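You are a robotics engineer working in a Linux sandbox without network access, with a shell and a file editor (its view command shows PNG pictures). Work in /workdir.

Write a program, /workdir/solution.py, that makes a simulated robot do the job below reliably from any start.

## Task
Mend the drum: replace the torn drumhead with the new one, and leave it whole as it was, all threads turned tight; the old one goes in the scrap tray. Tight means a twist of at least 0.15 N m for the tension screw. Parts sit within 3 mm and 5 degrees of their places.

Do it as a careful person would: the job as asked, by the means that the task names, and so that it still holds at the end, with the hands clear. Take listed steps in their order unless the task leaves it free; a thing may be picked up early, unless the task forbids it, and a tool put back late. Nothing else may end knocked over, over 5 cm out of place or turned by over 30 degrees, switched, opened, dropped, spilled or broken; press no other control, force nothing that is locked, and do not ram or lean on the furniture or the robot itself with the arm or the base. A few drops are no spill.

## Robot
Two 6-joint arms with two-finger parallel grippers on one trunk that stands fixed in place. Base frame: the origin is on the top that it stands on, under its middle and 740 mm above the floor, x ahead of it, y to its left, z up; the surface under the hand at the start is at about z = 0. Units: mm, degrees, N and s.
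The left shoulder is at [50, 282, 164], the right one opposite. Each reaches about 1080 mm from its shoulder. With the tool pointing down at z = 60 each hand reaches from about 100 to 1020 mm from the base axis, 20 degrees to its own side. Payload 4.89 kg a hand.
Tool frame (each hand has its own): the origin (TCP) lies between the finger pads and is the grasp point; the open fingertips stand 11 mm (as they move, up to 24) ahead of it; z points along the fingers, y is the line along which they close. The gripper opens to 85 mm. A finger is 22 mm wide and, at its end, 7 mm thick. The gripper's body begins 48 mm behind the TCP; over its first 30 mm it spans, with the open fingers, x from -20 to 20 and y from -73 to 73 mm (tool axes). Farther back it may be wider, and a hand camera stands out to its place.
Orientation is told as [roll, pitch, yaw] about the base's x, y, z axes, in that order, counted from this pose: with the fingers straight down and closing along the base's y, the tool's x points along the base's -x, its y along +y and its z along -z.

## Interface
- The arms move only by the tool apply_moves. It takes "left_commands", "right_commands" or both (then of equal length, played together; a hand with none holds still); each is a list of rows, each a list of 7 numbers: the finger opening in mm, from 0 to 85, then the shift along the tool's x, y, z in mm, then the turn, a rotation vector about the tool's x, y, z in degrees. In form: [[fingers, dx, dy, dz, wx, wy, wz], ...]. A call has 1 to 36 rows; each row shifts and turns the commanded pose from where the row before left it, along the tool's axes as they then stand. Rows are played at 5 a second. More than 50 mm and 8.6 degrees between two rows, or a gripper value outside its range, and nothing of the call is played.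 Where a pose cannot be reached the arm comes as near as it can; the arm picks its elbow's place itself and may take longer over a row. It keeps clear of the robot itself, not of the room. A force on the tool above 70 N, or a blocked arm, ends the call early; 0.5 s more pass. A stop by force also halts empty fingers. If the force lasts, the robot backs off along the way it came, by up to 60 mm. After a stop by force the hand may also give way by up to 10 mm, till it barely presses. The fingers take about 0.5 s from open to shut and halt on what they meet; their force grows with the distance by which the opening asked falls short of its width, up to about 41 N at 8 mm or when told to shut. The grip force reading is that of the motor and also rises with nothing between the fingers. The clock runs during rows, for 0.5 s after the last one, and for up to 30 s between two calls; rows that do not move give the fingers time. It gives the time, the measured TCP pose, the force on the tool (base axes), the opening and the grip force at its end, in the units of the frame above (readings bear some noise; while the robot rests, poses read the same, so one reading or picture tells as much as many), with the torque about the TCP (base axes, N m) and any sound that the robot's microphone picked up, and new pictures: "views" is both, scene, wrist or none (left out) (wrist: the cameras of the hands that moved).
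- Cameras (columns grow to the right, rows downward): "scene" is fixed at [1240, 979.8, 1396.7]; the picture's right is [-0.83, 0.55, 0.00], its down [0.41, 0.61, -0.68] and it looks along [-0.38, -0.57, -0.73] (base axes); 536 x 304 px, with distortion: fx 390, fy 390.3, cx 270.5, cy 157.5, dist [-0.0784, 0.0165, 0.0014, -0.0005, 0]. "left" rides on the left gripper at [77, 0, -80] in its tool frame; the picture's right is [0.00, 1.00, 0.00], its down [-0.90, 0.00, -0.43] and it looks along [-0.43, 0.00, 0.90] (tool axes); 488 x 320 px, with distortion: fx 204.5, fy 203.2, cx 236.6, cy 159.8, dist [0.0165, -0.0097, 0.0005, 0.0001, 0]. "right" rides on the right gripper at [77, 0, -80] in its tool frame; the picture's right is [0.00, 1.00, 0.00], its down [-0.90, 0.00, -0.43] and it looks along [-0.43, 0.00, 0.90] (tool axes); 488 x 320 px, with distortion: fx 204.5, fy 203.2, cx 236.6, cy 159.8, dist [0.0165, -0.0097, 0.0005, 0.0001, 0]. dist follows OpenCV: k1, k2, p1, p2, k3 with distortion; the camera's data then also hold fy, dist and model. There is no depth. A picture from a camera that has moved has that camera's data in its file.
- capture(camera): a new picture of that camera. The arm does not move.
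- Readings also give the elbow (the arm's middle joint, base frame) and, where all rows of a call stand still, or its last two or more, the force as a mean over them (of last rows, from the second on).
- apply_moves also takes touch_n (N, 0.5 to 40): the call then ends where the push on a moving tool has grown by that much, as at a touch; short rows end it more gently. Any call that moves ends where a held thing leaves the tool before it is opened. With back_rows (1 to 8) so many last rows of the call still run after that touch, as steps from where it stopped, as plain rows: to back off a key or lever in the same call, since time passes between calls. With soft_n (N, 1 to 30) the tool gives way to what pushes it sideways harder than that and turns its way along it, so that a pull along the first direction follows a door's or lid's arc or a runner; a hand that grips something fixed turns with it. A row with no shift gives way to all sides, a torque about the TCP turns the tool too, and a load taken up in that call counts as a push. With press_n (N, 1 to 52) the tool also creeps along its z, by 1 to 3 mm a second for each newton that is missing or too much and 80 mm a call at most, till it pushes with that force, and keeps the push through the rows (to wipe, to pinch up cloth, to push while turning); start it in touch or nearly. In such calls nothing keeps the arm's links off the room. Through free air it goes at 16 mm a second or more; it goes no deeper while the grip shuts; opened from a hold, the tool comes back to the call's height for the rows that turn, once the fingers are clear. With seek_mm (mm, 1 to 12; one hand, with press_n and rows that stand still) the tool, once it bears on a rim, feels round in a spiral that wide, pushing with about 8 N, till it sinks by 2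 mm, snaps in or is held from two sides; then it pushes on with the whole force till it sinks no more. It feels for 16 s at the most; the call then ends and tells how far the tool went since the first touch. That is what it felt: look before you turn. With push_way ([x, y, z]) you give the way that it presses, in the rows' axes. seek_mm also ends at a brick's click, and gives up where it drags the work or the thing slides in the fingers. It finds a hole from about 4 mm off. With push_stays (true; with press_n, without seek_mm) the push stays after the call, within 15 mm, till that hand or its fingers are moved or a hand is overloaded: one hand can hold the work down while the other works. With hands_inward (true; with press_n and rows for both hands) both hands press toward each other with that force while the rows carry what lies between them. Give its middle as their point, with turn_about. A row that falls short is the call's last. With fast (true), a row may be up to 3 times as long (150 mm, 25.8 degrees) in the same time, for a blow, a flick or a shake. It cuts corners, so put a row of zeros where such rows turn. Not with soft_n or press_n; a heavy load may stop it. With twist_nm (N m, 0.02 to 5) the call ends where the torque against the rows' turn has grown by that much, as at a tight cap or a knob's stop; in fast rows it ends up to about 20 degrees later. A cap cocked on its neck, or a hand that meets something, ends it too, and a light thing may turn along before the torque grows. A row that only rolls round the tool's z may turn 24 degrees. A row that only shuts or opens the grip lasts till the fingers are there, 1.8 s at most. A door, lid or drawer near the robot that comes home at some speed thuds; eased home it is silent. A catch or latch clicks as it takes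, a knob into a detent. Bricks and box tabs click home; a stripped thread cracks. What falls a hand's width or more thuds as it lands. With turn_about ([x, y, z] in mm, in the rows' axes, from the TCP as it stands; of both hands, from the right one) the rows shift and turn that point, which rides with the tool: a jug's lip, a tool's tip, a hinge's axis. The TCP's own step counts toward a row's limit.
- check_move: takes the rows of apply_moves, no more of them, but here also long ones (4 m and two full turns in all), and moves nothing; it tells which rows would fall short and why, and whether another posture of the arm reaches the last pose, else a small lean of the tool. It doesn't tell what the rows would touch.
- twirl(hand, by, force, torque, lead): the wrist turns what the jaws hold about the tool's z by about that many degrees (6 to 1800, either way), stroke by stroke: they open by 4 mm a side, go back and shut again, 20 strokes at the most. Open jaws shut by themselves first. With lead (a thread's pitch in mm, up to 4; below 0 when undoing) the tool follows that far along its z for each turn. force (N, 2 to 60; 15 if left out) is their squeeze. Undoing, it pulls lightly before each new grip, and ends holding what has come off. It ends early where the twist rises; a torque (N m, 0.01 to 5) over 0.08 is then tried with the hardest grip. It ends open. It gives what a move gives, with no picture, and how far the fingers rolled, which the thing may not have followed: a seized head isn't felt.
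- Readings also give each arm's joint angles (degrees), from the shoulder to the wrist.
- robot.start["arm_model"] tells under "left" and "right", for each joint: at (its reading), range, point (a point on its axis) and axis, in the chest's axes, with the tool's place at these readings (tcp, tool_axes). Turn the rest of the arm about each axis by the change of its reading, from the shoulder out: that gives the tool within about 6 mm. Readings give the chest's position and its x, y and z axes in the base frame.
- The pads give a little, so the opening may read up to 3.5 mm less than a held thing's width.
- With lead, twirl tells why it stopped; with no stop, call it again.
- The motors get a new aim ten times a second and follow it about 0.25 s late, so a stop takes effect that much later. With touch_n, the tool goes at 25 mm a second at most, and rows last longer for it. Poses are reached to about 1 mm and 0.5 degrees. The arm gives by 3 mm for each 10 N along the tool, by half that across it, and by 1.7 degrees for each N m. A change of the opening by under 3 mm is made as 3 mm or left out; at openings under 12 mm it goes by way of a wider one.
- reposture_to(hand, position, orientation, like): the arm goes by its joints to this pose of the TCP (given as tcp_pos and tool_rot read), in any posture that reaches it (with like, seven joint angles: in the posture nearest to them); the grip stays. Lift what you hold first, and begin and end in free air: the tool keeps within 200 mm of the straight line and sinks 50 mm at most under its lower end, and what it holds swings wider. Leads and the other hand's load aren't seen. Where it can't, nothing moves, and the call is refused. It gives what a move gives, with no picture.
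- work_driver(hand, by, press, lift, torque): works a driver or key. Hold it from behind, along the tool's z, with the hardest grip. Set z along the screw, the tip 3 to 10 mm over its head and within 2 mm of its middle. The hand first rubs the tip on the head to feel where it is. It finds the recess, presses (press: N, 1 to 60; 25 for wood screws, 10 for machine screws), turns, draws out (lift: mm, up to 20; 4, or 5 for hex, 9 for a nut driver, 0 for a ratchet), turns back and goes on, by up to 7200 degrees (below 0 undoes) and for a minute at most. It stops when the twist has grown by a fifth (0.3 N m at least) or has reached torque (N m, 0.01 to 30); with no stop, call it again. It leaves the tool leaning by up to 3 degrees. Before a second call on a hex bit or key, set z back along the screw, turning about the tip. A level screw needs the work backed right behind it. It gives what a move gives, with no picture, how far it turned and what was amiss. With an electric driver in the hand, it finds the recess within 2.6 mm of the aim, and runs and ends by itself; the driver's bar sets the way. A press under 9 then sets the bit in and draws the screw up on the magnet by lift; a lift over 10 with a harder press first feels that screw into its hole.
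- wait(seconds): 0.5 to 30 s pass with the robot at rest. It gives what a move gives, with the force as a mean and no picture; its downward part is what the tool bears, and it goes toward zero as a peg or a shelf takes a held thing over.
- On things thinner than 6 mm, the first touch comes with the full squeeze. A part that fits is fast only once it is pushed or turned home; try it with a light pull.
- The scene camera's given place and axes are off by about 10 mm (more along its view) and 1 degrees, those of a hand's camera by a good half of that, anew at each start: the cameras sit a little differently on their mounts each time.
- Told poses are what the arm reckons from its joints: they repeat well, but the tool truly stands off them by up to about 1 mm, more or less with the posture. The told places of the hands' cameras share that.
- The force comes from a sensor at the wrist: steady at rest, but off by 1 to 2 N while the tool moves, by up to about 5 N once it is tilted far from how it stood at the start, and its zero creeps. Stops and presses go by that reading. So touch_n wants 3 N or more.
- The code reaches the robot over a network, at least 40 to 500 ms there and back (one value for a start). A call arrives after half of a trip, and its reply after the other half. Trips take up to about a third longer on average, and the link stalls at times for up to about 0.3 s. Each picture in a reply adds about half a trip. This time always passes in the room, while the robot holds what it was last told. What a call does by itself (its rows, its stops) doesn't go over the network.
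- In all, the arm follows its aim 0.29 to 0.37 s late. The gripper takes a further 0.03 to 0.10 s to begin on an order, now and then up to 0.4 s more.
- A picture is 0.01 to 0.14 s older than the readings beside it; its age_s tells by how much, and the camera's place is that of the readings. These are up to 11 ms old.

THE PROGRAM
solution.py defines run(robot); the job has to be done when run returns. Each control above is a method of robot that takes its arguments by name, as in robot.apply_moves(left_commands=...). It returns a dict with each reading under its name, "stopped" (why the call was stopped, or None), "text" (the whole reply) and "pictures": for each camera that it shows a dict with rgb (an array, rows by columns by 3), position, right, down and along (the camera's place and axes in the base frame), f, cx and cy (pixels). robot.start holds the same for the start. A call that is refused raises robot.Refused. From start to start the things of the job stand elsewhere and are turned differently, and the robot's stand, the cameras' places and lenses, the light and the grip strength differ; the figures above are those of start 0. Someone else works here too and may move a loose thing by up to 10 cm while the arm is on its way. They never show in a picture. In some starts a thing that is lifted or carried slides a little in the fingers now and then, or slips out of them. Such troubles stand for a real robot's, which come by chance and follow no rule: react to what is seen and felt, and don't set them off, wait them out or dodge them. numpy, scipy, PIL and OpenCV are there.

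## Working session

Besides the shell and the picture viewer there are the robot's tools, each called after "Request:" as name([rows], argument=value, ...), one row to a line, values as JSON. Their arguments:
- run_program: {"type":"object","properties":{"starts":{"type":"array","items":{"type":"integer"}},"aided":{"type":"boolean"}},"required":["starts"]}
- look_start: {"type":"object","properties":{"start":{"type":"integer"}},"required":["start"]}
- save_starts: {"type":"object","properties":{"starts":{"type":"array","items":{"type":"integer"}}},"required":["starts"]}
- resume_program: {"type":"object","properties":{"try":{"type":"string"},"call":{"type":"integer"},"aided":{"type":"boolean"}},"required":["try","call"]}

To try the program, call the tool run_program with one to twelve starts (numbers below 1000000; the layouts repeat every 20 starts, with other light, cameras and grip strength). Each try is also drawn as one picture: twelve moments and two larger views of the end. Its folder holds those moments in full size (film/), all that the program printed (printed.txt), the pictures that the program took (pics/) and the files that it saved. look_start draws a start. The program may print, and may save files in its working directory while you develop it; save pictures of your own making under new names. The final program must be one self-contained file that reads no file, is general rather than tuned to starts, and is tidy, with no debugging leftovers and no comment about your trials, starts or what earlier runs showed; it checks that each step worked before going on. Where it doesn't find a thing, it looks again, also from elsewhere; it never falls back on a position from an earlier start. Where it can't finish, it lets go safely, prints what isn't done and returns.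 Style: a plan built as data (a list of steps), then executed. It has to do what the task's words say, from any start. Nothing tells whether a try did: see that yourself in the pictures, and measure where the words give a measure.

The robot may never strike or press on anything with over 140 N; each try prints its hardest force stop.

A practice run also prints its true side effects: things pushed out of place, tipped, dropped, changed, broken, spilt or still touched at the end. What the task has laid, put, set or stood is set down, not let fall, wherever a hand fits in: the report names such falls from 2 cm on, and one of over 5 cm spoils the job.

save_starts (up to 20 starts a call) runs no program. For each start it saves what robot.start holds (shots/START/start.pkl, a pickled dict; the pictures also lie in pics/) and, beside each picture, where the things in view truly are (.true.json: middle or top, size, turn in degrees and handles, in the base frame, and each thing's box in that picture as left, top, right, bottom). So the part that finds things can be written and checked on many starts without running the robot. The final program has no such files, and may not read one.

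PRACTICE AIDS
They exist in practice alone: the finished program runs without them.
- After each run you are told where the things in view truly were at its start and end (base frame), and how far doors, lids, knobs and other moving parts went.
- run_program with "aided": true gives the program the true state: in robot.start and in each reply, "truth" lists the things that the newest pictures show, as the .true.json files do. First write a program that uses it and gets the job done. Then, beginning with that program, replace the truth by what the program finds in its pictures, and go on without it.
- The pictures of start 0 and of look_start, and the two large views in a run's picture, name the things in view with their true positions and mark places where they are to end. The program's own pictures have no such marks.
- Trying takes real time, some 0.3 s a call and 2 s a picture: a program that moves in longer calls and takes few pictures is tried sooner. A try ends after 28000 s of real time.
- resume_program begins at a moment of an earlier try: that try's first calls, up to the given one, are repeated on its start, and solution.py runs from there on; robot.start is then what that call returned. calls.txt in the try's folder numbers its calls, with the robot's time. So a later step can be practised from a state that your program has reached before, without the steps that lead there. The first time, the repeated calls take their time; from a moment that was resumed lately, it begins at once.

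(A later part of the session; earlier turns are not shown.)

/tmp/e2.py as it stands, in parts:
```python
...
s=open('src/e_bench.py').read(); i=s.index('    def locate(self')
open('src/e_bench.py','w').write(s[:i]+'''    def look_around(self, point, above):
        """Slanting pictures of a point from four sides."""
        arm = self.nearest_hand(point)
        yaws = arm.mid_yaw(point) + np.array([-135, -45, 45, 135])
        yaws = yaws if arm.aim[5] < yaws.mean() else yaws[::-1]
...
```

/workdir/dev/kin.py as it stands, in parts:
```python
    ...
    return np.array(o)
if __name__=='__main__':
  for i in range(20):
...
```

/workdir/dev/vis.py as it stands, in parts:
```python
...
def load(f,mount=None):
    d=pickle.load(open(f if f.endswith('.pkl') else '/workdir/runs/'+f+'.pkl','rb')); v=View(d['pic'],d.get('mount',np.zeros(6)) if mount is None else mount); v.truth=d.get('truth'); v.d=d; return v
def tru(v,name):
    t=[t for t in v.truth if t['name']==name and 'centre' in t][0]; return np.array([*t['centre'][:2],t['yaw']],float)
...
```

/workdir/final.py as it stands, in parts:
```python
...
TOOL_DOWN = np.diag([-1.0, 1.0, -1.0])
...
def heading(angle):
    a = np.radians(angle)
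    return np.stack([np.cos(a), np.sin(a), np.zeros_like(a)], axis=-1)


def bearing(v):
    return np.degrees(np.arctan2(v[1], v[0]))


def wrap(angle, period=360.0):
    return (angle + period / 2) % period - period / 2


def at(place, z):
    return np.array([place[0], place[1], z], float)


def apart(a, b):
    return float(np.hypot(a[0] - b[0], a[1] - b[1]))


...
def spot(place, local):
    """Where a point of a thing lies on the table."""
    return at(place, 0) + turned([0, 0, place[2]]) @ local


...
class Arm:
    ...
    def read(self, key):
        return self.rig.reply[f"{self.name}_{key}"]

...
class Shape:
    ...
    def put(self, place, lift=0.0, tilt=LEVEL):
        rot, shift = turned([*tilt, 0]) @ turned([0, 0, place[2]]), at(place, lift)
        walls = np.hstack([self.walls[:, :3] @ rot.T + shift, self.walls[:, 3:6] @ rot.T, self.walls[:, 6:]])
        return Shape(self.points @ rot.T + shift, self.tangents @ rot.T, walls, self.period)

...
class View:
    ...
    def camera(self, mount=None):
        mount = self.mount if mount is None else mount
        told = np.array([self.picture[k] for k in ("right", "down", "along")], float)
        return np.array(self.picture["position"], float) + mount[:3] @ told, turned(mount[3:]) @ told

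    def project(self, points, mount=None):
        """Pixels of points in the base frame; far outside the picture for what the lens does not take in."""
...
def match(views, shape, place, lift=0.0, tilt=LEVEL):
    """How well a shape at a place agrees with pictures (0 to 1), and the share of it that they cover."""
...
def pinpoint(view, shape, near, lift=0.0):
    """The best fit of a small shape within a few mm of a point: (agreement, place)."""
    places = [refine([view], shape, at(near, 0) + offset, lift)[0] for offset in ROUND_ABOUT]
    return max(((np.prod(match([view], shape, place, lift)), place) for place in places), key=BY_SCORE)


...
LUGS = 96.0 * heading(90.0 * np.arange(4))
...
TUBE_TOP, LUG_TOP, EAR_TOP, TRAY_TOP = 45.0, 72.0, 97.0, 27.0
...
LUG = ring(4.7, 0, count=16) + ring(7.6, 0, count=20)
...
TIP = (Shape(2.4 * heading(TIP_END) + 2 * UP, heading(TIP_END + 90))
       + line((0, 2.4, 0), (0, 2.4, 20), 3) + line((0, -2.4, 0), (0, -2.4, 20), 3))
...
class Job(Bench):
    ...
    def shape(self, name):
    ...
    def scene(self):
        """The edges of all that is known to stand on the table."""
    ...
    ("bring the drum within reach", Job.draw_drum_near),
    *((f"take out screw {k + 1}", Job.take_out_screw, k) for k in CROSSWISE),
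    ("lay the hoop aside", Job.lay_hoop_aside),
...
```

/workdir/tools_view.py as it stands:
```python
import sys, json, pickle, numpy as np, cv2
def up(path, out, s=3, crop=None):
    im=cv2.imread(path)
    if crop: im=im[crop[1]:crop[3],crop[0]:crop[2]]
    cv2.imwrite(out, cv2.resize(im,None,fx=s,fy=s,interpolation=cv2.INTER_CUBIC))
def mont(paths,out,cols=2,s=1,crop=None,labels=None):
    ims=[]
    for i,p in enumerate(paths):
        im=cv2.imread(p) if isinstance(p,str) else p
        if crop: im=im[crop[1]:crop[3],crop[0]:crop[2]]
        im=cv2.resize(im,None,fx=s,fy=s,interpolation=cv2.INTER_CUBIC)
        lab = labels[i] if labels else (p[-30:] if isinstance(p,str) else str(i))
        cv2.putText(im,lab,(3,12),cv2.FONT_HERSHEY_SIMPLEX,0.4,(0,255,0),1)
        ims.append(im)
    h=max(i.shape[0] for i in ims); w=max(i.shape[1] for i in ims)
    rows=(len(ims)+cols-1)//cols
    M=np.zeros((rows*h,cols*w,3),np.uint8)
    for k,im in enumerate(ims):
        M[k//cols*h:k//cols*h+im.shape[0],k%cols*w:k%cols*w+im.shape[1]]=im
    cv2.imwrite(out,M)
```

Request:
resume_program(try="053_start608", call=335, aided=true)

```text
start 608: the program ran to its end; ended at 837 s after 8 calls; force stops 0; side effects: none; picture: runs/054_start608/film.png
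truly, at the start (base frame, mm): small drum middle [585.0, -147.0, 50.0], turned 133.0 degrees; new drumhead middle [409.0, -390.0, 40.0], turned 88.0 degrees; drum hoop middle [585.0, -147.0, 102.0], turned 133.0 degrees; tension screw middle [489.0, -144.0, 94.0], turned 133.0 degrees; tension screw middle [581.0, -243.0, 94.0], turned 133.0 degrees; tension screw middle [681.0, -151.0, 94.0], turned 133.0 degrees; tension screw middle [588.0, -52.0, 94.0], turned 133.0 degrees; torn drumhead middle [585.0, -147.0, 92.0], turned 133.0 degrees; scrap tray top [457.0, 214.0, 5.0], turned 107.0 degrees; screw stand middle [560.0, 13.0, 23.0], turned 91.0 degrees; scrap tray middle [457.0, 214.0, 14.0], turned 107.0 degrees; drumhead stand middle [409.0, -390.0, 24.0], turned 88.0 degrees; drum leaflet middle [205.0, -152.0, 133.0], turned 90.0 degrees
truly, at the end (base frame, mm): small drum middle [584.0, -162.0, 50.0], turned 117.0 degrees; new drumhead middle [583.0, -162.0, 92.0], turned 108.0 degrees; drum hoop middle [584.0, -160.0, 102.0], turned 152.0 degrees; tension screw middle [537.0, 12.0, 41.0], turned 6.0 degrees; tension screw middle [633.0, 13.0, 41.0], turned -45.0 degrees; tension screw middle [674.0, -130.0, 99.0], turned 162.0 degrees; tension screw middle [585.0, 12.0, 41.0], turned -61.0 degrees; torn drumhead middle [458.0, 216.0, 14.0], turned 133.0 degrees; scrap tray top [457.0, 214.0, 5.0], turned 107.0 degrees; screw stand middle [561.0, 12.0, 23.0], turned 91.0 degrees; drum leaflet middle [206.0, -152.0, 133.0], turned 90.0 degrees; drumhead stand middle [409.0, -390.0, 24.0], turned 88.0 degrees; scrap tray middle [457.0, 214.0, 14.0], turned 107.0 degrees
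time_s: 831.5
left_tcp_pos: [681.0, -150.4, 142.7]
left_tool_rot: [-0.1, -0.2, 126.6]
left_contact_force: [3.7, 1.0, -2.4]
left_torque: [0.01, -0.03, 0.01]
left_opening: 22.0
left_grasp_force: 47.8
left_joint angles: [33.5, 53.7, 0.0, 40.8, 94.4, 90.1, 160.1]
left_elbow: [342.0, 225.1, 416.0]
right_tcp_pos: [339.8, -288.6, 399.0]
right_tool_rot: [0.3, -0.3, 0.0]
right_contact_force: [-0.4, -0.1, -0.5]
right_torque: [0.06, -0.05, -0.03]
right_opening: 22.0
right_grasp_force: 0.1
right_joint angles: [-0.8, -28.4, 0.0, 103.2, 75.1, 89.7, -0.9]
right_elbow: [-141.9, -409.9, 538.0]
left joints allow a turn about the tool's z of: [330.0, -10.0]
chest position: [-0.1, -0.1, 163.9]
chest axes: [[1.0, 0.0, 0.0], [0.0, 1.0, 0.0], [0.0, 0.0, 1.0]]
stopped in row 10 (left hand): the force on the tool changed by as much as was asked; the commanded pose now lies on the row's line, as far along as the tool got
start pose [681.0, -150.4, 142.7, 0.2, 0.0, 126.6] open 22.0 F [3.7, 1.0, -2.4] T [0.01, -0.03, 0.01] tip [680.9, -150.1, 66.7]
     ('small drum', [584.0, -162.0, 50.0], 117.0, 0)
     ('new drumhead', [582.0, -162.0, 93.0], 103.0, 0)
     ('drum hoop', [581.0, -162.0, 105.0], 142.0, 2)
     ('tension screw', [675.0, -148.0, 105.0], 159.0, 30)
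time_s: 834.0
left_tcp_pos: [681.5, -150.5, 135.7]
left_tool_rot: [0.2, -0.2, 126.6]
left_contact_force: [0.9, 0.0, -0.2]
left_mean force: [3.12, 0.75, 0.45]
left_torque: [0.0, 0.08, 0.0]
left_opening: 0.0
left_grasp_force: 38.7
left_joint angles: [33.4, 53.9, 0.0, 41.4, 95.1, 89.9, 160.0]
left_elbo stopped in row 6 (left hand): the held thing left the tool; the commanded pose is now the measured one
soft pose [681.5, -150.5, 135.7, 0.0, 0.3, 126.6] open 0.0 F [3.1, 0.8, 0.4] T [0.0, 0.08, 0.0] tip [681.1, -150.4, 59.7]
     ('small drum', [584.0, -162.0, 50.0], 117.0, 0)
     ('new drumhead', [584.0, -162.0, 92.0], 108.0, 0)
     ('drum hoop', [585.0, -160.0, 102.0], 152.0, 0)
     ('tension screw', [675.0, -131.0, 99.0], 161.0, 27)
None
turned pose [681.2, -150.2, 121.2, -0.1, 0.0, 66.7] open 0.0 F [1.0, 0.5, -0.4] T [-0.07, 0.1, 0.01] tip [681.1, -150.3, 45.2]
     ('small drum', [584.0, -162.0, 50.0], 117.0, 0)
     ('new drumhead', [583.0, -162.0, 92.0], 108.0, 0)
     ('drum hoop', [584.0, -160.0, 102.0], 152.0, 0)
     ('tension screw', [674.0, -130.0, 99.0], 162.0, 27)
The drum is mended.
time 836.9 calls 8 cpu 0
```

Request:
resume_program(try="053_start607", call=372, aided=true)

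```text
start 607: the program ran to its end; ended at 833 s after 8 calls; force stops 0; side effects: tom thumb screw3 is still touched; picture: runs/055_start607/film.png
truly, at the start (base frame, mm): small drum middle [619.0, -139.0, 50.0], turned 86.0 degrees; new drumhead middle [427.0, -371.0, 40.0], turned 100.0 degrees; drum hoop middle [619.0, -139.0, 102.0], turned 86.0 degrees; tension screw middle [556.0, -67.0, 94.0], turned 86.0 degrees; tension screw middle [547.0, -202.0, 94.0], turned 86.0 degrees; tension screw middle [683.0, -211.0, 94.0], turned 86.0 degrees; tension screw middle [691.0, -75.0, 94.0], turned 86.0 degrees; torn drumhead middle [619.0, -139.0, 92.0], turned 86.0 degrees; scrap tray top [457.0, 230.0, 5.0], turned 96.0 degrees; screw stand middle [465.0, 14.0, 23.0], turned 107.0 degrees; scrap tray middle [457.0, 230.0, 14.0], turned 96.0 degrees; drumhead stand middle [427.0, -371.0, 24.0], turned 100.0 degrees; drum leaflet middle [198.0, -111.0, 133.0], turned 89.0 degrees
truly, at the end (base frame, mm): small drum middle [617.0, -114.0, 50.0], turned 88.0 degrees; new drumhead middle [617.0, -115.0, 92.0], turned 136.0 degrees; drum hoop middle [617.0, -116.0, 102.0], turned 88.0 degrees; tension screw middle [490.0, 21.0, 41.0], turned -32.0 degrees; tension screw middle [444.0, 7.0, 41.0], turned -28.0 degrees; tension screw middle [535.0, 34.0, 41.0], turned -74.0 degrees; tension screw middle [688.0, -50.0, 103.0], turned 112.0 degrees; torn drumhead middle [455.0, 229.0, 14.0], turned 89.0 degrees; scrap tray top [457.0, 230.0, 5.0], turned 96.0 degrees; screw stand middle [467.0, 14.0, 23.0], turned 107.0 degrees; drum leaflet middle [198.0, -111.0, 133.0], turned 89.0 degrees; scrap tray middle [457.0, 230.0,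 14.0], turned 96.0 degrees; drumhead stand middle [427.0, -371.0, 24.0], turned 100.0 degrees
time_s: 828.4
left_tcp_pos: [688.3, -50.5, 147.6]
left_tool_rot: [0.3, 0.0, 133.1]
left_contact_force: [-1.2, 0.1, 0.7]
left_torque: [0.1, -0.12, 0.02]
left_opening: 24.8
left_grasp_force: 41.5
left_joint angles: [26.9, 43.1, 0.0, 59.3, 102.4, 89.7, 160.0]
left_elbow: [316.1, 281.9, 474.2]
right_tcp_pos: [339.0, -287.4, 399.2]
right_tool_rot: [0.2, -0.1, -0.3]
right_contact_force: [-0.6, 0.5, 0.2]
right_torque: [-0.06, -0.08, -0.02]
right_opening: 22.4
right_grasp_force: 0.1
right_joint angles: [-0.5, -28.2, 0.0, 103.1, 75.0, 89.8, -0.1]
right_elbow: [-140.9, -410.8, 539.0]
left joints allow a turn about the tool's z of: [330.0, -10.0]
chest position: [-0.1, 0.0, 163.9]
chest axes: [[1.0, 0.0, 0.0], [0.0, 1.0, 0.0], [0.0, 0.0, 1.0]]
stopped in row 6 (left hand): the force on the tool changed by as much as was asked; the commanded pose now lies on the row's line, as far along as the tool got
start pose [688.3, -50.5, 147.6, -0.2, 0.2, 133.1] open 24.8 F [-1.2, 0.1, 0.7] T [0.1, -0.12, 0.02] tip [688.0, -50.8, 71.6]
     ('small drum', [618.0, -114.0, 50.0], 88.0, 0)
     ('new drumhead', [618.0, -115.0, 92.0], 136.0, 0)
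     ('drum hoop', [619.0, -116.0, 102.0], 87.0, 0)
     ('tension screw', [689.0, -52.0, 105.0], 169.0, 1)
time_s: 830.6
left_tcp_pos: [687.9, -49.8, 145.6]
left_tool_rot: [0.2, -0.5, 133.1]
left_contact_force: [-1.5, 1.9, 0.2]
left_mean force: [-1.46, 1.2, 2.03]
left_torque: [0.19, -0.03, 0.01]
left_opening: 24.8
left_grasp_force: 41.3
left_joint angles: [27.0, 43.4, 0.0, 58.9, 101.8, 90.0, 160.1]
left_ None
soft pose [687.9, -49.8, 145.6, 0.2, 0.5, 133.1] open 24.8 F [-1.5, 1.2, 2.0] T [0.19, -0.03, 0.01] tip [687.3, -49.5, 69.6]
     ('small drum', [618.0, -114.0, 50.0], 88.0, 0)
     ('new drumhead', [618.0, -115.0, 92.0], 137.0, 0)
     ('drum hoop', [619.0, -116.0, 102.0], 88.0, 0)
     ('tension screw', [688.0, -51.0, 103.0], 169.0, 1)
None
turned pose [687.7, -49.9, 143.8, -0.1, -0.3, 73.2] open 24.4 F [-0.4, 0.3, 0.1] T [-0.07, -0.07, 0.02] tip [688.1, -50.0, 67.8]
     ('small drum', [617.0, -114.0, 50.0], 88.0, 0)
     ('new drumhead', [617.0, -115.0, 92.0], 136.0, 0)
     ('drum hoop', [617.0, -116.0, 102.0], 88.0, 0)
     ('tension screw', [688.0, -50.0, 103.0], 112.0, 2)
The drum is mended.
time 833.2 calls 8 cpu 0
```

```bash
cd /workdir; ls runs/054_start608/pics runs/054_start608/film | head -40; python - <<'EOF'
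import cv2,glob,numpy as np
ims=[]
for r in('054_start608','055_start607'):
    f=sorted(glob.glob(f'runs/{r}/pics/*left.png'))[0]; g=sorted(glob.glob(f'runs/{r}/pics/*scene.png'))[0]
    a=cv2.resize(cv2.imread(f),None,fx=1.5,fy=1.5,interpolation=cv2.INTER_CUBIC); b=cv2.imread(g)
    b=cv2.resize(b[110:290,180:420],(640,480),interpolation=cv2.INTER_CUBIC)
    ims.append(np.hstack([a,b]))
cv2.imwrite('v/a.png',np.vstack(ims))
EOF
```

```text
runs/054_start608/film:
00_0s.png
01_42s.png
02_82s.png
03_119s.png
04_183s.png
05_229s.png
06_322s.png
07_402s.png
08_558s.png
09_776s.png
10_832s.png
11_837s.png

runs/054_start608/pics:
386_scene.json
386_scene.png
387_left.json
387_left.png
389_scene.json
389_scene.png
390_left.json
390_left.png
392_scene.json
392_scene.png
393_left.json
393_left.png
```

View /workdir/v/a.png

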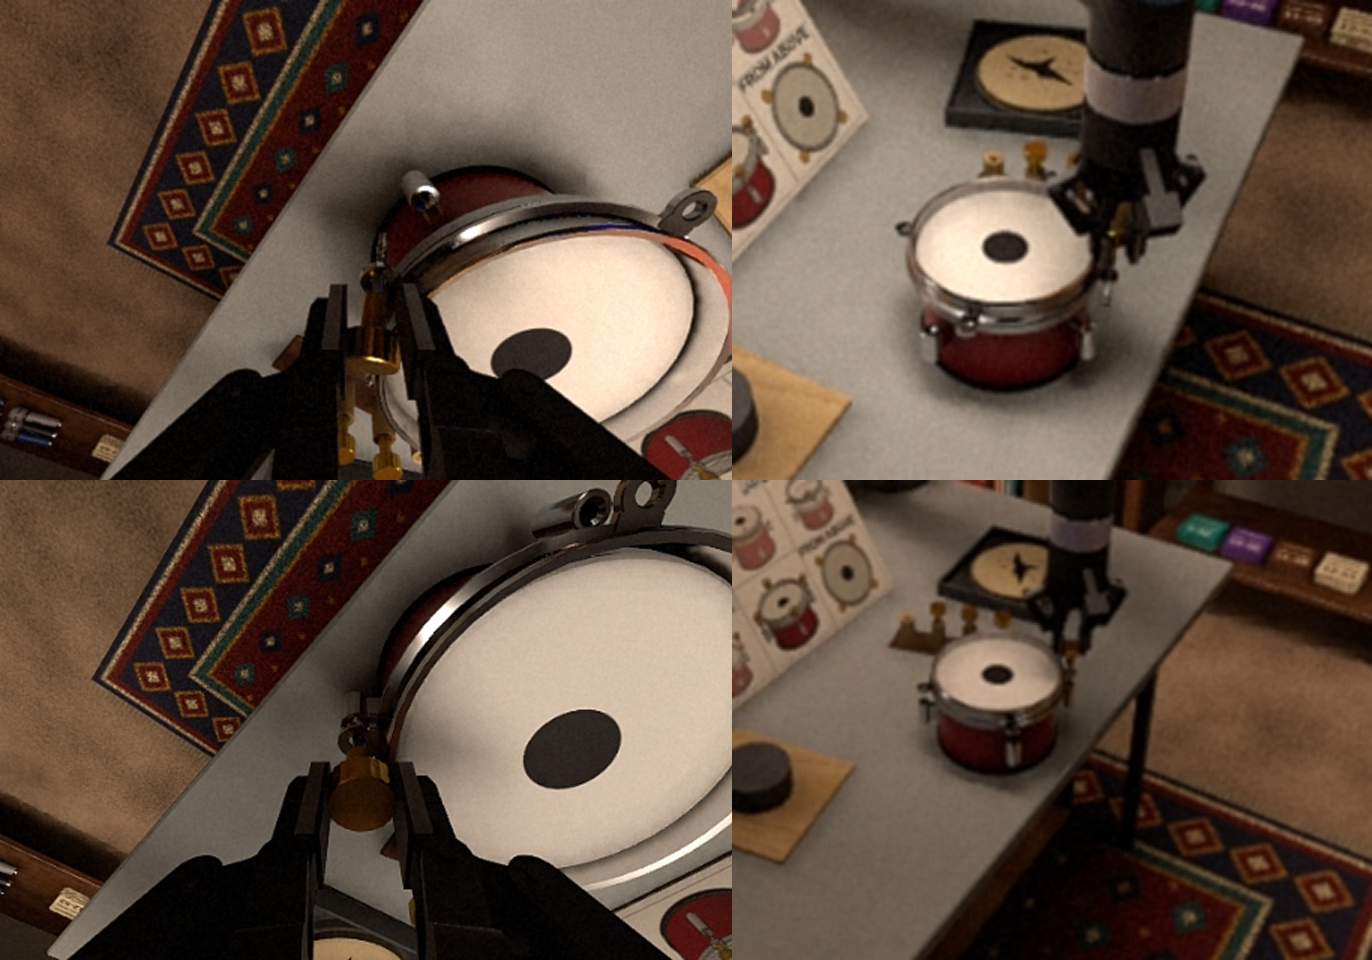

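```bash
cd /workdir && python - <<'EOF'
import cv2,glob,numpy as np
ims=[]
for n in('00_0s','04_183s','06_322s','07_402s','08_558s','09_776s'):
    b=cv2.imread(f'runs/054_start608/film/{n}.png'); s=b.shape[1]/536
    b=cv2.resize(b[int(130*s):int(280*s),int(215*s):int(365*s)],(450,450),interpolation=cv2.INTER_CUBIC)
    cv2.putText(b,n,(5,20),0,0.7,(0,255,255),2); ims.append(b)
cv2.imwrite('v/a.png',np.vstack([np.hstack(ims[:3]),np.hstack(ims[3:])]))
EOF
awk '{printf "%s:%s%s ", $1,$2,($4=="capture"?"C":"")} END{print ""}' runs/053_start608/calls.txt | tr ' ' '\n' | awk -F: '$1>225 && $1<300' | tr '\n' ' '; cat dev/t29.py | head -40
```

```text
226:560.7C 227:564.3 228:564.5C 229:567.3 230:571.3 231:573.1 232:574.6 233:576.7 234:578.0 235:581.9 236:586.9 237:591.7 238:593.1 239:595.4 240:595.6C 241:598.2 242:598.4C 243:600.9 244:603.6 245:603.7C 246:620.0 247:624.4 248:631.1 249:632.2 250:633.2 251:634.7 252:636.6 253:638.0 254:639.1 255:640.6 256:641.6 257:643.1 258:645.4 259:646.8 260:650.9 261:656.8 262:658.5 263:661.4 264:664.8 265:666.2 266:666.4C 267:669.4 268:672.1 269:672.2C 270:675.0 271:675.1C 272:689.8 273:695.1 274:703.1 275:704.2 276:705.6 277:707.5 278:709.0 279:710.0 280:711.5 281:712.7 282:714.2 283:717.7 284:719.1 285:722.8 286:724.0 287:724.2C 288:725.3 289:725.5C 290:729.0 291:730.7 292:733.0 293:737.7 294:739.3 295:739.5C 296:745.0 297:748.7 298:748.8C 299:752.8 from vis import *
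import os
for d in sorted(glob.glob('/workdir/runs/'+sys.argv[1]+'*')):
    last={}; out=[]
    for f in sorted(glob.glob(d+'/v0*.pkl')):
        D=pickle.load(open(f,'rb'))
        for t in D['truth'] or []:
            if t['name'] in('drum leaflet','scrap tray','drumhead stand','screw stand') and 'centre' in t:
                c=np.array(t['centre'][:2]); n=t['name']
                if n in last and np.linalg.norm(c-last[n][0])>2.5: out.append((n,last[n][1],os.path.basename(f)[:-4],D['step'],(c-last[n][0]).tolist()))
                if n not in last or np.linalg.norm(c-last[n][0])>2.5: last[n]=[c,None]
                last[n][1]=os.path.basename(f)[:-4]
    print(d[-8:],out)
ims=[load('032_start106/'+n).picture['rgb'][:200,:,::-1] for n in('v0248l','v0250l','v0256l','v0264l')]+[load('032_start102/'+n).picture['rgb'][:200,:,::-1] for n in('v0317l','v0321l')]
cv2.imwrite('/tmp/a.png',cv2.resize(np.vstack([np.hstack(ims[i:i+2]) for i in(0,2,4)]),None,fx=1.5,fy=1.5))
```

View /workdir/v/a.png

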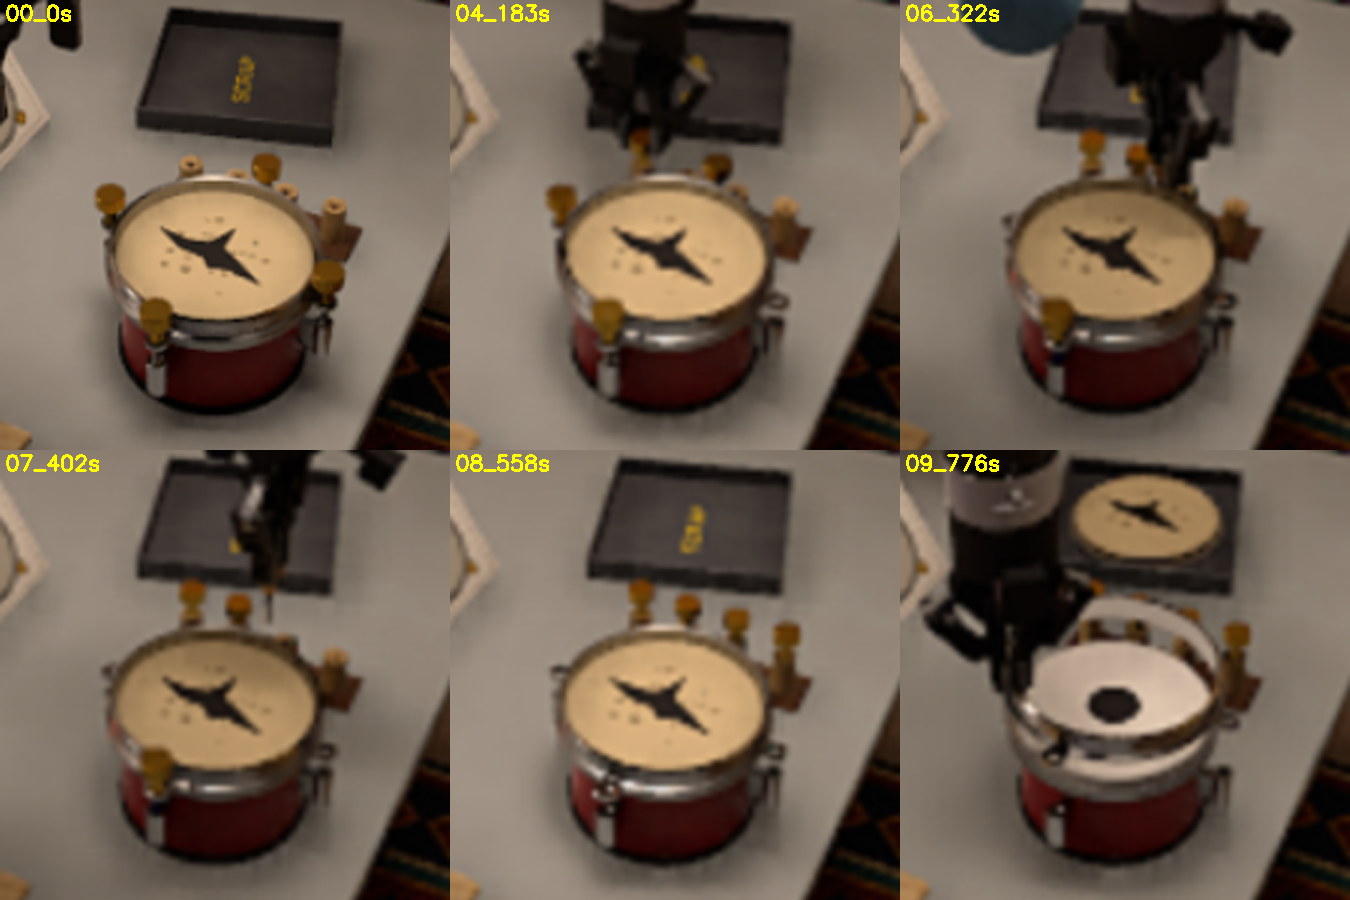

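```bash
cd /workdir && cat dev/vis.py; cat ed.py | head -20; echo $PYTHONPATH; ls runs/045_start312/*.pkl | wc -l; for r in runs/0[2-5]*; do n=$(ls $r/v0*.pkl 2>/dev/null | wc -l); [ $n -gt 30 ] && echo -n "${r#runs/}:$n "; done
```

```text
import pickle,time,glob,sys,re
sys.path.insert(0,'/workdir')
from tools_view import mont
exec(''.join(open(f).read() for f in sorted(glob.glob('/workdir/src/[a-z]_*.py'))))
from kin import truth
from kin2 import LY
from concurrent.futures import ProcessPoolExecutor
np.set_printoptions(precision=2,suppress=True,linewidth=170)
def load(f,mount=None):
    d=pickle.load(open(f if f.endswith('.pkl') else '/workdir/runs/'+f+'.pkl','rb')); v=View(d['pic'],d.get('mount',np.zeros(6)) if mount is None else mount); v.truth=d.get('truth'); v.d=d; return v
def tru(v,name):
    t=[t for t in v.truth if t['name']==name and 'centre' in t][0]; return np.array([*t['centre'][:2],t['yaw']],float)
TN={'drum':('small drum',45),'new head':('new drumhead',0),'stand':('screw stand',-90),'tray':('scrap tray',0)}
def tp(s,n):
    t=truth(s%20)[TN[n][0]]; return np.array([*t['centre'][:2],t['yaw']+TN[n][1]],float)
def draw(v,shapes,s=3):
    im=cv2.resize(v.picture['rgb'][...,::-1],None,fx=s,fy=s,interpolation=cv2.INTER_CUBIC)
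    for sh in shapes:
        for u,ok in zip(v.project(sh.points),v.sees(sh)):
            if ok and abs(u).max()<2000: cv2.circle(im,tuple(np.round((u+.5)*s-.5).astype(int)),1,(0,255,0),-1)
    return im
STARTS=[1,3,5,6,8,9,10,11,13,17,18,19]
class Rb: start=pickle.load(open('/workdir/shots/0/start.pkl','rb'))
def sub(f,a,b,n=1):
    f='/workdir/src/'+f; s=open(f).read(); assert s.count(a)>=1,(f,a); open(f,'w').write(s.replace(a,b) if n==0 else s.replace(a,b,n))
def span(f,a,b,new):
    f='/workdir/src/'+f; s=open(f).read(); i=s.index(a); j=s.index(b,i); open(f,'w').write(s[:i]+new+s[j:])
88
023_start20:51 023_start22:51 023_start23:53 023_start26:51 023_start27:31 024_start30:50 024_start32:51 024_start33:50 024_start34:44 024_start35:50 024_start36:51 024_start37:51 024_start38:55 024_start39:48 024_start47:48 024_start48:32 026_start34:33 028_start34:51 029_start34:133 030_start42:46 030_start50:39 030_start51:66 030_start54:78 030_start67:70 030_start68:80 032_start100:60 032_start101:72 032_start102:51 032_start103:59 032_start104:59 032_start105:59 032_start106:74 032_start107:83 032_start108:61 032_start109:67 032_start110:73 032_start111:59 034_start120:87 034_start122:88 034_start126:53 034_start129:103 035_start121:89 035_start128:44 035_start135:45 035_start138:95 036_start140:80 036_start141:248 036_start143:160 036_start148:79 036_start155:75 036_start158:60 037_start143:135 038_start143:37 039_start146:175 039_start149:101 039_start153:158 039_start157:85 039_start161:68 039_start163:181 040_start146:80 041_start153:98 042_start163:53 043_start208:78 043_start209:63 043_start210:76 043_start211:63 043_start212:63 043_start213:63 043_start214:63 043_start215:77 043_start216:62 043_start217:63 043_start218:67 043_start219:66 044_start200:62 044_start201:71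 044_start202:66 044_start203:63 044_start204:68 044_start205:65 044_start206:73 044_start207:83 044_start228:63 044_start229:63 044_start230:63 044_start235:63 045_start300:93 045_start301:67 045_start302:69 045_start303:63 045_start312:64 045_start313:63 045_start314:63 045_start315:63 045_start316:63 045_start317:63 045_start318:68 045_start319:66 051_start538:67 052_start538:35 
```

```bash
cd /workdir && awk '/== STEP put in screw 1/,/== STEP put in screw 3/' runs/045_start312/log.txt | cut -c1-210 | sed -n 12,60p
```

```text
   pin 25 0.96 [475.3, -120.0] off [-0.1, 6.9]
   pin 25 0.72 [475.2, -119.0] off [0.4, -8.9]
   pin 25 0.0 [475.7, -135.0] off [0.0, 0.0]
   pin 25 0.71 [475.1, -117.7] off [0.7, -15.7]
   pin 25 0.89 [475.2, -119.8] off [0.1, -1.3]
#338 t=798.9 l [484.0, -116.4, 230.2] [0.0, -0.1, -62.8] F [0.3, 0.2, 0.2] T [-0.03, 0.01, 0.0] o 24.5 42.0 
#339 view v0339l [('drum', [473.0, -98.0, 50.0], 98.0, 0), ('new', [474.0, -98.0, 92.0], 130.0, 0), ('hoop', [474.0, -98.0, 102.0], 99.0, 0), ('crew', [432.0, 92.0, 41.0], -30.0, 2), ('crew', [528.0, 95.0, 41.0
   pin 25 0.89 [484.1, -118.1] off [-0.0, -1.6]
   pin 25 0.97 [484.1, -118.2] off [-3.8, 5.7]
   pin 25 0.73 [483.7, -117.4] off [3.5, -8.4]
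   pin 25 0.0 [491.6, -131.2] off [0.0, 0.0]
   pin 25 0.72 [483.1, -116.2] off [6.6, -14.4]
   pin 25 0.89 [484.1, -118.1] off [-0.0, -1.6]
   TIP ([-1.3, -0.3, 76.0], 0)
#340 t=801.8 l [490.0, -127.6, 283.7] [0.0, 0.0, -62.9] F [0.3, 0.7, -0.1] T [-0.11, 0.04, -0.01] o 24.5 41.8 
#341 view v0341l [('drum', [473.0, -98.0, 50.0], 98.0, 0), ('new', [474.0, -98.0, 92.0], 130.0, 0), ('hoop', [474.0, -98.0, 102.0], 99.0, 0), ('crew', [432.0, 92.0, 41.0], -30.0, 2), ('crew', [528.0, 95.0, 41.0
   fit 150 0.76 1.0 [474.9, -98.8, -36.4] was [474.9, -98.7, -36.4]
#342 t=807.9 l [553.3, -156.9, 230.9] [0.2, 0.1, 120.6] F [0.1, 0.4, 0.3] T [-0.09, 0.0, 0.01] o 24.5 41.7 
#343 t=810.3 l [552.7, -157.0, 187.3] [-0.1, -0.1, 121.0] F [0.4, 0.3, 0.2] T [-0.07, 0.03, 0.01] o 24.5 41.6 {'touch_n': 5.0}
#344 t=811.2 l [552.6, -157.0, 187.2] [-0.1, -0.1, 120.5] F [0.5, 0.2, 0.0] T [-0.04, 0.05, 0.01] o 24.5 41.9 
#345 t=812.5 l [552.6, -157.0, 187.2] [-0.1, -0.1, 120.5] F [0.42, 0.42, -0.11] T [-0.07, 0.05, 0.02] o 24.5 41.6 
#346 t=817.0 l [552.5, -157.0, 159.0] [-0.1, -0.1, 120.5] F [0.6, 0.4, 0.1] T [-0.07, 0.07, 0.03] o 24.5 41.6 {'touch_n': 3.5}
#347 t=818.1 l [552.4, -157.0, 152.4] [-0.1, -0.1, 120.5] F [0.2, 0.4, 0.3] T [-0.06, 0.01, 0.01] o 24.5 42.2 
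#348 t=819.0 l [551.8, -157.8, 153.5] [-0.1, -0.1, 120.5] F [0.5, 0.5, -0.1] T [-0.01, 0.04, -0.01] o 24.5 41.4 
#349 t=820.0 l [550.6, -158.0, 153.0] [0.4, 0.0, 120.5] F [0.1, 0.4, 0.1] T [-0.09, -0.01, -0.01] o 24.5 41.8 
#350 t=820.9 l [550.6, -158.0, 152.7] [-0.3, 0.4, 121.0] F [0.6, 0.2, 0.0] T [-0.04, 0.05, 0.0] o 23.9 42.3 
#351 t=823.1 l [551.1, -157.3, 145.5] [-0.2, 0.3, 121.0] F [-0.1, 0.2, 0.0] T [-0.04, 0.02, 0.02] o 23.9 41.2 {'touch_n': 3.5} stopped in row 8 (left hand): TOUCH
#352 t=825.0 l [550.4, -156.9, 142.5] [-0.1, 0.2, 121.0] F [-0.75, 0.82, 1.47] T [-0.11, 0.05, 0.01] o 23.9 41.8 {'press_n': 4, 'soft_n': 1}
#353 t=827.3 l [550.2, -157.1, 140.9] [-0.1, 0.2, 60.4] F [1.8, -1.7, 4.9] T [-0.05, 0.03, 0.04] o 23.9 41.5 {'press_n': 4}
#354 t=828.8 l [550.2, -157.0, 140.9] [-0.1, 0.2, 60.4] F [3.46, -2.67, -0.96] T [-0.07, -0.05, -0.01] o 23.9 42.3 
#355 t=830.3 l [550.1, -156.6, 141.2] [-0.2, 0.2, 60.4] F [2.88, -2.32, -2.56] T [-0.13, -0.13, 0.02] o 23.9 41.2 
#356 t=831.2 l [550.3, -156.9, 140.9] [-0.1, 0.2, 60.4] F [1.8, 1.8, 4.6] T [-0.03, 0.0, 0.01] o 23.9 41.9 
#357 t=832.9 l [550.3, -156.9, 140.9] [0.0, 0.2, 60.4] F [0.18, 0.3, 0.82] T [-0.03, -0.01, 0.0] o 37.6 0.1 
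#358 t=833.8 l [550.7, -155.7, 139.6] [0.4, 0.1, 60.4] F [0.2, 0.2, 0.7] T [-0.04, 0.0, 0.0] o 37.6 0.0 
#359 t=835.1 l [550.6, -155.9, 139.3] [-0.1, -0.6, 120.6] F [0.0, 0.1, 0.5] T [-0.03, -0.02, -0.01] o 37.6 0.2 
#360 t=836.0 l [551.1, -156.3, 141.5] [0.2, 0.0, 120.6] F [0.2, 0.4, 0.4] T [-0.04, 0.01, 0.0] o 37.6 0.1 
#361 t=837.3 l [550.9, -156.5, 141.7] [0.3, 0.1, 120.5] F [-0.31, -0.45, 0.84] T [-0.09, 0.02, -0.01] o 23.9 41.9 
#362 t=840.8 l [550.8, -156.5, 140.8] [0.1, -0.1, 160.6] F [-1.4, -2.1, 2.5] T [0.02, 0.03, 0.04] o 23.9 41.7 {'twist_nm': 0.1}
#363 t=842.3 l [550.8, -156.4, 140.9] [0.0, -0.1, 160.6] F [0.71, -0.55, -4.06] T [0.0, 0.04, 0.0] o 23.9 41.6 
#364 t=843.2 l [550.8, -156.5, 140.8] [0.0, -0.1, 160.6] F [0.2, 0.4, 0.7] T [-0.01, 0.05, 0.0] o 23.9 41.8 
#365 t=844.5 l [550.8, -156.7, 139.8] [0.0, -0.1, 160.6] F [0.32, 0.07, 0.38] T [0.0, 0.06, 0.01] o 37.6 0.1 
== STEP put in screw 3 call 365 
```

```bash
cd /workdir && cat > dev/u1.py <<'EOF'
from vis import *
import ast
rows=[]
for d in sorted(glob.glob('/workdir/runs/04[345]_*'))+sorted(glob.glob('/workdir/runs/05[12]_*')):
    L=open(d+'/log.txt').read().split('\n'); step=''; tip=None; att=[]
    for i,l in enumerate(L):
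        if l.startswith('== STEP'): step=l[8:].split(' call')[0]; att=[]
        if not step.startswith('put in'): continue
        m=re.match(r'\s+TIP \((\[.*?\])',l)
        if m: tip=np.array(eval(m.group(1)))
        if ' view ' in l:
            T=ast.literal_eval(l[l.index('['):]); drum=[t for t in T if t[0]=='drum'] or drum
        m=re.match(r"#(\d+) t=\S+ (.) (\[.*?\]) (\[.*?\]) F (\[.*?\]).*",l)
        if m and "'touch_n': 3.5" in l:
            p,r=np.array(eval(m.group(3))),eval(m.group(4))
            if not 130<p[2]<151: continue
            rot=Rotation.from_euler('xyz',r,degrees=True).as_matrix()@TOOL_DOWN; t=p+rot@tip
            pl=[*drum[0][1][:2],drum[0][2]+45]; lug=min((spot(pl,x) for x in LUGS),key=lambda q:apart(q,t))
            if apart(lug,t)>20: continue
            seq=[]
            for n in L[i+1:i+7]:
                mm=re.match(r"#(\d+) t=\S+ (.) (\[.*?\]) .* o (\S+)",n)
                if mm: seq.append((eval(mm.group(3))[2],float(mm.group(4)),'soft' in n))
            ok=any(s[1]>30 for s in seq) ; soft=seq[0][2]
            rows.append((d[-7:],step[-1],len(att),round(t[2],1),soft,seq[1 if soft else 0][0]-76,ok,*(t-lug)[:2].round(1),round(apart(t,lug),1))); att.append(1)
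R=rows
print(len(R),'attempts; first',sum(r[2]==0 for r in R),'first ok',sum(r[2]==0 and r[6] for r in R))
e=np.array([r[7:9] for r in R if r[2]==0]); print('err mean',e.mean(0),'sd',e.std(0))
for r in R:
    if not r[6] or r[2]: print(*r)
ok=np.array([(r[3],r[9],r[5]) for r in R if r[6]]); print('ok: touch z',np.percentile(ok[:,0],[0,10,50,90,100]),'err',np.percentile(ok[:,1],[0,10,50,90,100]),'after turn',np.percentile(ok[:,2],[0,10,50,90,100]))
EOF
cd dev && python u1.py
```

```text
186 attempts; first 152 first ok 140
err mean [-0.01 -0.23] sd [0.98 1.16]
tart208 3 0 71.8 True 71.9 False -0.3 6.0 6.0
tart208 3 1 72.1 True 72.0 False -1.3 7.6 7.7
tart208 3 2 71.9 True 71.9 False -2.7 5.6 6.2
tart208 3 3 68.7 True 66.0 True -1.3 2.9 3.2
tart211 3 0 71.2 True 69.6 False 1.8 1.3 2.2
tart211 3 1 72.4 True 72.0 False 3.9 1.7 4.2
tart211 3 2 72.8 True 72.6 False 3.1 4.3 5.3
tart211 3 3 71.7 True 70.69999999999999 False 0.4 3.3 3.4
tart211 3 4 64.5 False 64.30000000000001 True -0.9 2.5 2.6
tart214 3 0 70.5 True 68.9 False -0.2 -1.9 1.9
tart214 3 1 70.5 True 67.19999999999999 False 1.5 -1.7 2.3
tart214 3 2 65.7 False 65.5 True 0.0 -1.2 1.2
tart215 1 0 66.0 False 64.30000000000001 False -1.0 1.8 2.0
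tart219 3 0 70.1 True 67.5 False -0.4 -3.6 3.6
tart219 3 1 72.5 True 64.80000000000001 False 1.5 -3.8 4.1
tart219 3 2 64.6 False 64.6 True -0.5 -1.1 1.2
tart205 1 0 66.5 False 65.0 False 0.3 1.9 2.0
tart205 1 1 69.2 True 66.1 False 1.4 0.7 1.5
tart205 1 2 63.9 False 63.69999999999999 True 0.6 2.5 2.6
tart205 3 0 71.1 True 67.6 False 1.6 0.1 1.6
tart205 3 1 71.7 True 71.30000000000001 False 4.0 0.2 4.0
tart205 3 2 73.9 True 70.1 False 2.5 2.1 3.3
tart205 3 3 67.9 True 65.69999999999999 False 0.6 1.5 1.6
tart206 3 0 68.8 True 60.400000000000006 False -0.8 -0.7 1.0
tart206 3 1 61.8 False 77.4 False 0.5 -0.8 1.0
tart206 3 2 61.9 False 77.19999999999999 False 0.0 0.4 0.4
tart206 3 3 70.7 True 61.0 False -1.8 0.8 2.0
tart206 3 4 65.7 False 60.30000000000001 False -2.7 -2.9 4.0
tart206 3 5 61.7 False 82.6 False -1.2 -2.4 2.7
tart206 3 6 67.1 False 65.1 True 0.1 -0.7 0.7
tart229 1 0 71.6 True 68.19999999999999 False 0.4 0.1 0.4
tart229 3 0 72.0 True 72.0 False -3.2 3.6 4.8
tart229 3 1 72.2 True 71.9 False -0.9 3.9 4.0
tart229 3 2 72.2 True 72.19999999999999 False -2.2 5.9 6.3
tart229 3 3 72.1 True 72.19999999999999 False -4.0 5.4 6.7
tart229 3 4 72.0 True 70.4 False -4.1 2.4 4.7
tart229 3 5 68.7 True 66.5 True -2.0 1.4 2.4
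tart235 3 0 74.3 True 72.30000000000001 False -1.0 -1.2 1.5
tart235 3 1 71.8 True 69.69999999999999 True 0.1 -0.3 0.3
tart300 3 0 67.4 False 62.099999999999994 False -0.5 -0.6 0.8
tart300 3 1 69.7 True 64.69999999999999 False 2.2 -1.9 2.9
tart300 3 2 61.8 False 78.6 False -0.4 1.7 1.7
tart300 3 3 65.7 False 64.4 False -0.4 0.6 0.7
tart300 3 4 67.6 True 61.80000000000001 False -1.9 -2.0 2.7
tart300 3 5 74.2 True 66.30000000000001 False 1.1 -3.8 4.0
tart300 3 6 67.5 True 63.69999999999999 True 0.9 -0.3 1.0
ok: touch z [63.9  65.38 67.1  69.5  73.6 ] err [0.2  0.4  1.2  2.22 3.2 ] after turn [63.5 64.7 66.  66.9 70.2]
```

```bash
cd /workdir && cat > dev/u2.py <<'EOF'
from vis import *
def work(f):
    v=load(f); st=v.d['state']; out=[]
    if st['hoop']!='drum' or not v.truth or not any(t['name']=='small drum' for t in v.truth) or not v.d['step'].startswith(('put in','take out')): return out
    pl=tru(v,'small drum')+[0,0,45]; cam=v.camera()[0]
    screws=[t['centre'] for t in v.truth if t['name']=='tension screw' and 'centre' in t]
    for l in LUGS:
        q=spot(pl,l); d=cam-q; slant=np.degrees(np.arctan2(np.hypot(*d[:2]),d[2]-72)); side=wrap(bearing(d)-bearing(q-at(pl,0)))
        if slant<28 or slant>50 or abs(side)>100 or cam[2]>380 or any(apart(s,q)<20 for s in screws): continue
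        if match([v],LUG,q,LUG_TOP)[1]<1: continue
        a,p=pinpoint(v,LUG,q,LUG_TOP); px=v.project(at(q,72))
        u,w=np.round(px).astype(int); im=np.pad(v.picture['rgb'],((30,30),(30,30),(0,0)))[w+6:w+54,u+6:u+54]
        e=p-q; r=heading(bearing(d))
        out.append((f[14:],round(slant),round(side),round(a,2),e[0],e[1],e@r,im,v.project(LUG.put(at(p,0),72).points)-[u-24,w-24]))
    return out
if __name__=='__main__':
    fs=sorted(glob.glob('/workdir/runs/04[345]_*/v0*.pkl'))
    with ProcessPoolExecutor(2) as ex: R=sum(ex.map(work,fs,chunksize=20),[])
    pickle.dump(R,open('/tmp/u2.pkl','wb'))
    E=np.array([r[1:7] for r in R]); print(len(E))
    for lo,hi in((28,33),(33,38),(38,44),(44,51)):
        m=(E[:,0]>=lo)&(E[:,0]<hi); e=np.hypot(E[m,3],E[m,4]); print(lo,hi,m.sum(),'agree',np.percentile(E[m,2],[5,25,50,75]),'err',np.percentile(e,[50,75,90,97]),'along',np.median(E[m,5]))
    tiles=[]
    for r in R[::max(1,len(R)//60)][:60]:
        im=cv2.resize(np.ascontiguousarray(r[7][...,::-1]),None,fx=3,fy=3,interpolation=cv2.INTER_CUBIC)
        for u in r[8][::2]: cv2.circle(im,tuple(np.round((u+.5)*3-.5).astype(int)),0,(0,255,0),-1)
        cv2.putText(im,f'{r[1]} {r[3]} {np.hypot(r[4],r[5]):.1f}',(2,12),0,0.45,(0,255,255),1); tiles.append(im)
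    cv2.imwrite('/workdir/v/a.png',np.vstack([np.hstack(tiles[i:i+10]) for i in range(0,len(tiles)-9,10)]))
EOF
cd dev && time python u2.py
```

```text
112
28 33 53 agree [0.25 0.39 0.49 0.55] err [ 2.38  3.01  4.11 11.09] along 0.28151611415371974
33 38 49 agree [0.41 0.54 0.59 0.63] err [1.43 2.15 2.7  3.49] along -0.1615626385498973
38 44 10 agree [0.45 0.47 0.53 0.56] err [1.69 1.91 2.1  2.4 ] along -0.37994068128896563Traceback (most recent call last):
  File "/workdir/dev/u2.py", line 22, in <module>
    m=(E[:,0]>=lo)&(E[:,0]<hi); e=np.hypot(E[m,3],E[m,4]); print(lo,hi,m.sum(),'agree',np.percentile(E[m,2],[5,25,50,75]),'err',np.percentile(e,[50,75,90,97]),'along',np.median(E[m,5]))
                                                                                       ~~~~~~~~~~~~~^^^^^^^^^^^^^^^^^^^^^
    return _quantile_unchecked(
        a, q, axis, out, overwrite_input, method, keepdims, weights)
    return _ureduce(a,
                    func=_quantile_ureduce_func,
    ...<5 lines>...
                    overwrite_input=overwrite_input,
                    method=method)
    r = func(a, **kwargs)
    result = _quantile(arr,
                       quantiles=q,
    ...<2 lines>...
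                       out=out,
                       weights=wgt)
    slices_having_nans = np.isnan(arr[-1, ...])
                                  ~~~^^^^^^^^^
IndexError: index -1 is out of bounds for axis 0 with size 0

real	0m30.816s
user	0m53.405s
sys	0m4.352s
```

```bash
cd /workdir/dev && sed -i 's/,(44,51)):/):/' u2.py && python u2.py
```

```text
112
28 33 53 agree [0.25 0.39 0.49 0.55] err [ 2.38  3.01  4.11 11.09] along 0.28151611415371974
33 38 49 agree [0.41 0.54 0.59 0.63] err [1.43 2.15 2.7  3.49] along -0.1615626385498973
38 44 10 agree [0.45 0.47 0.53 0.56] err [1.69 1.91 2.1  2.4 ] along -0.37994068128896563
```

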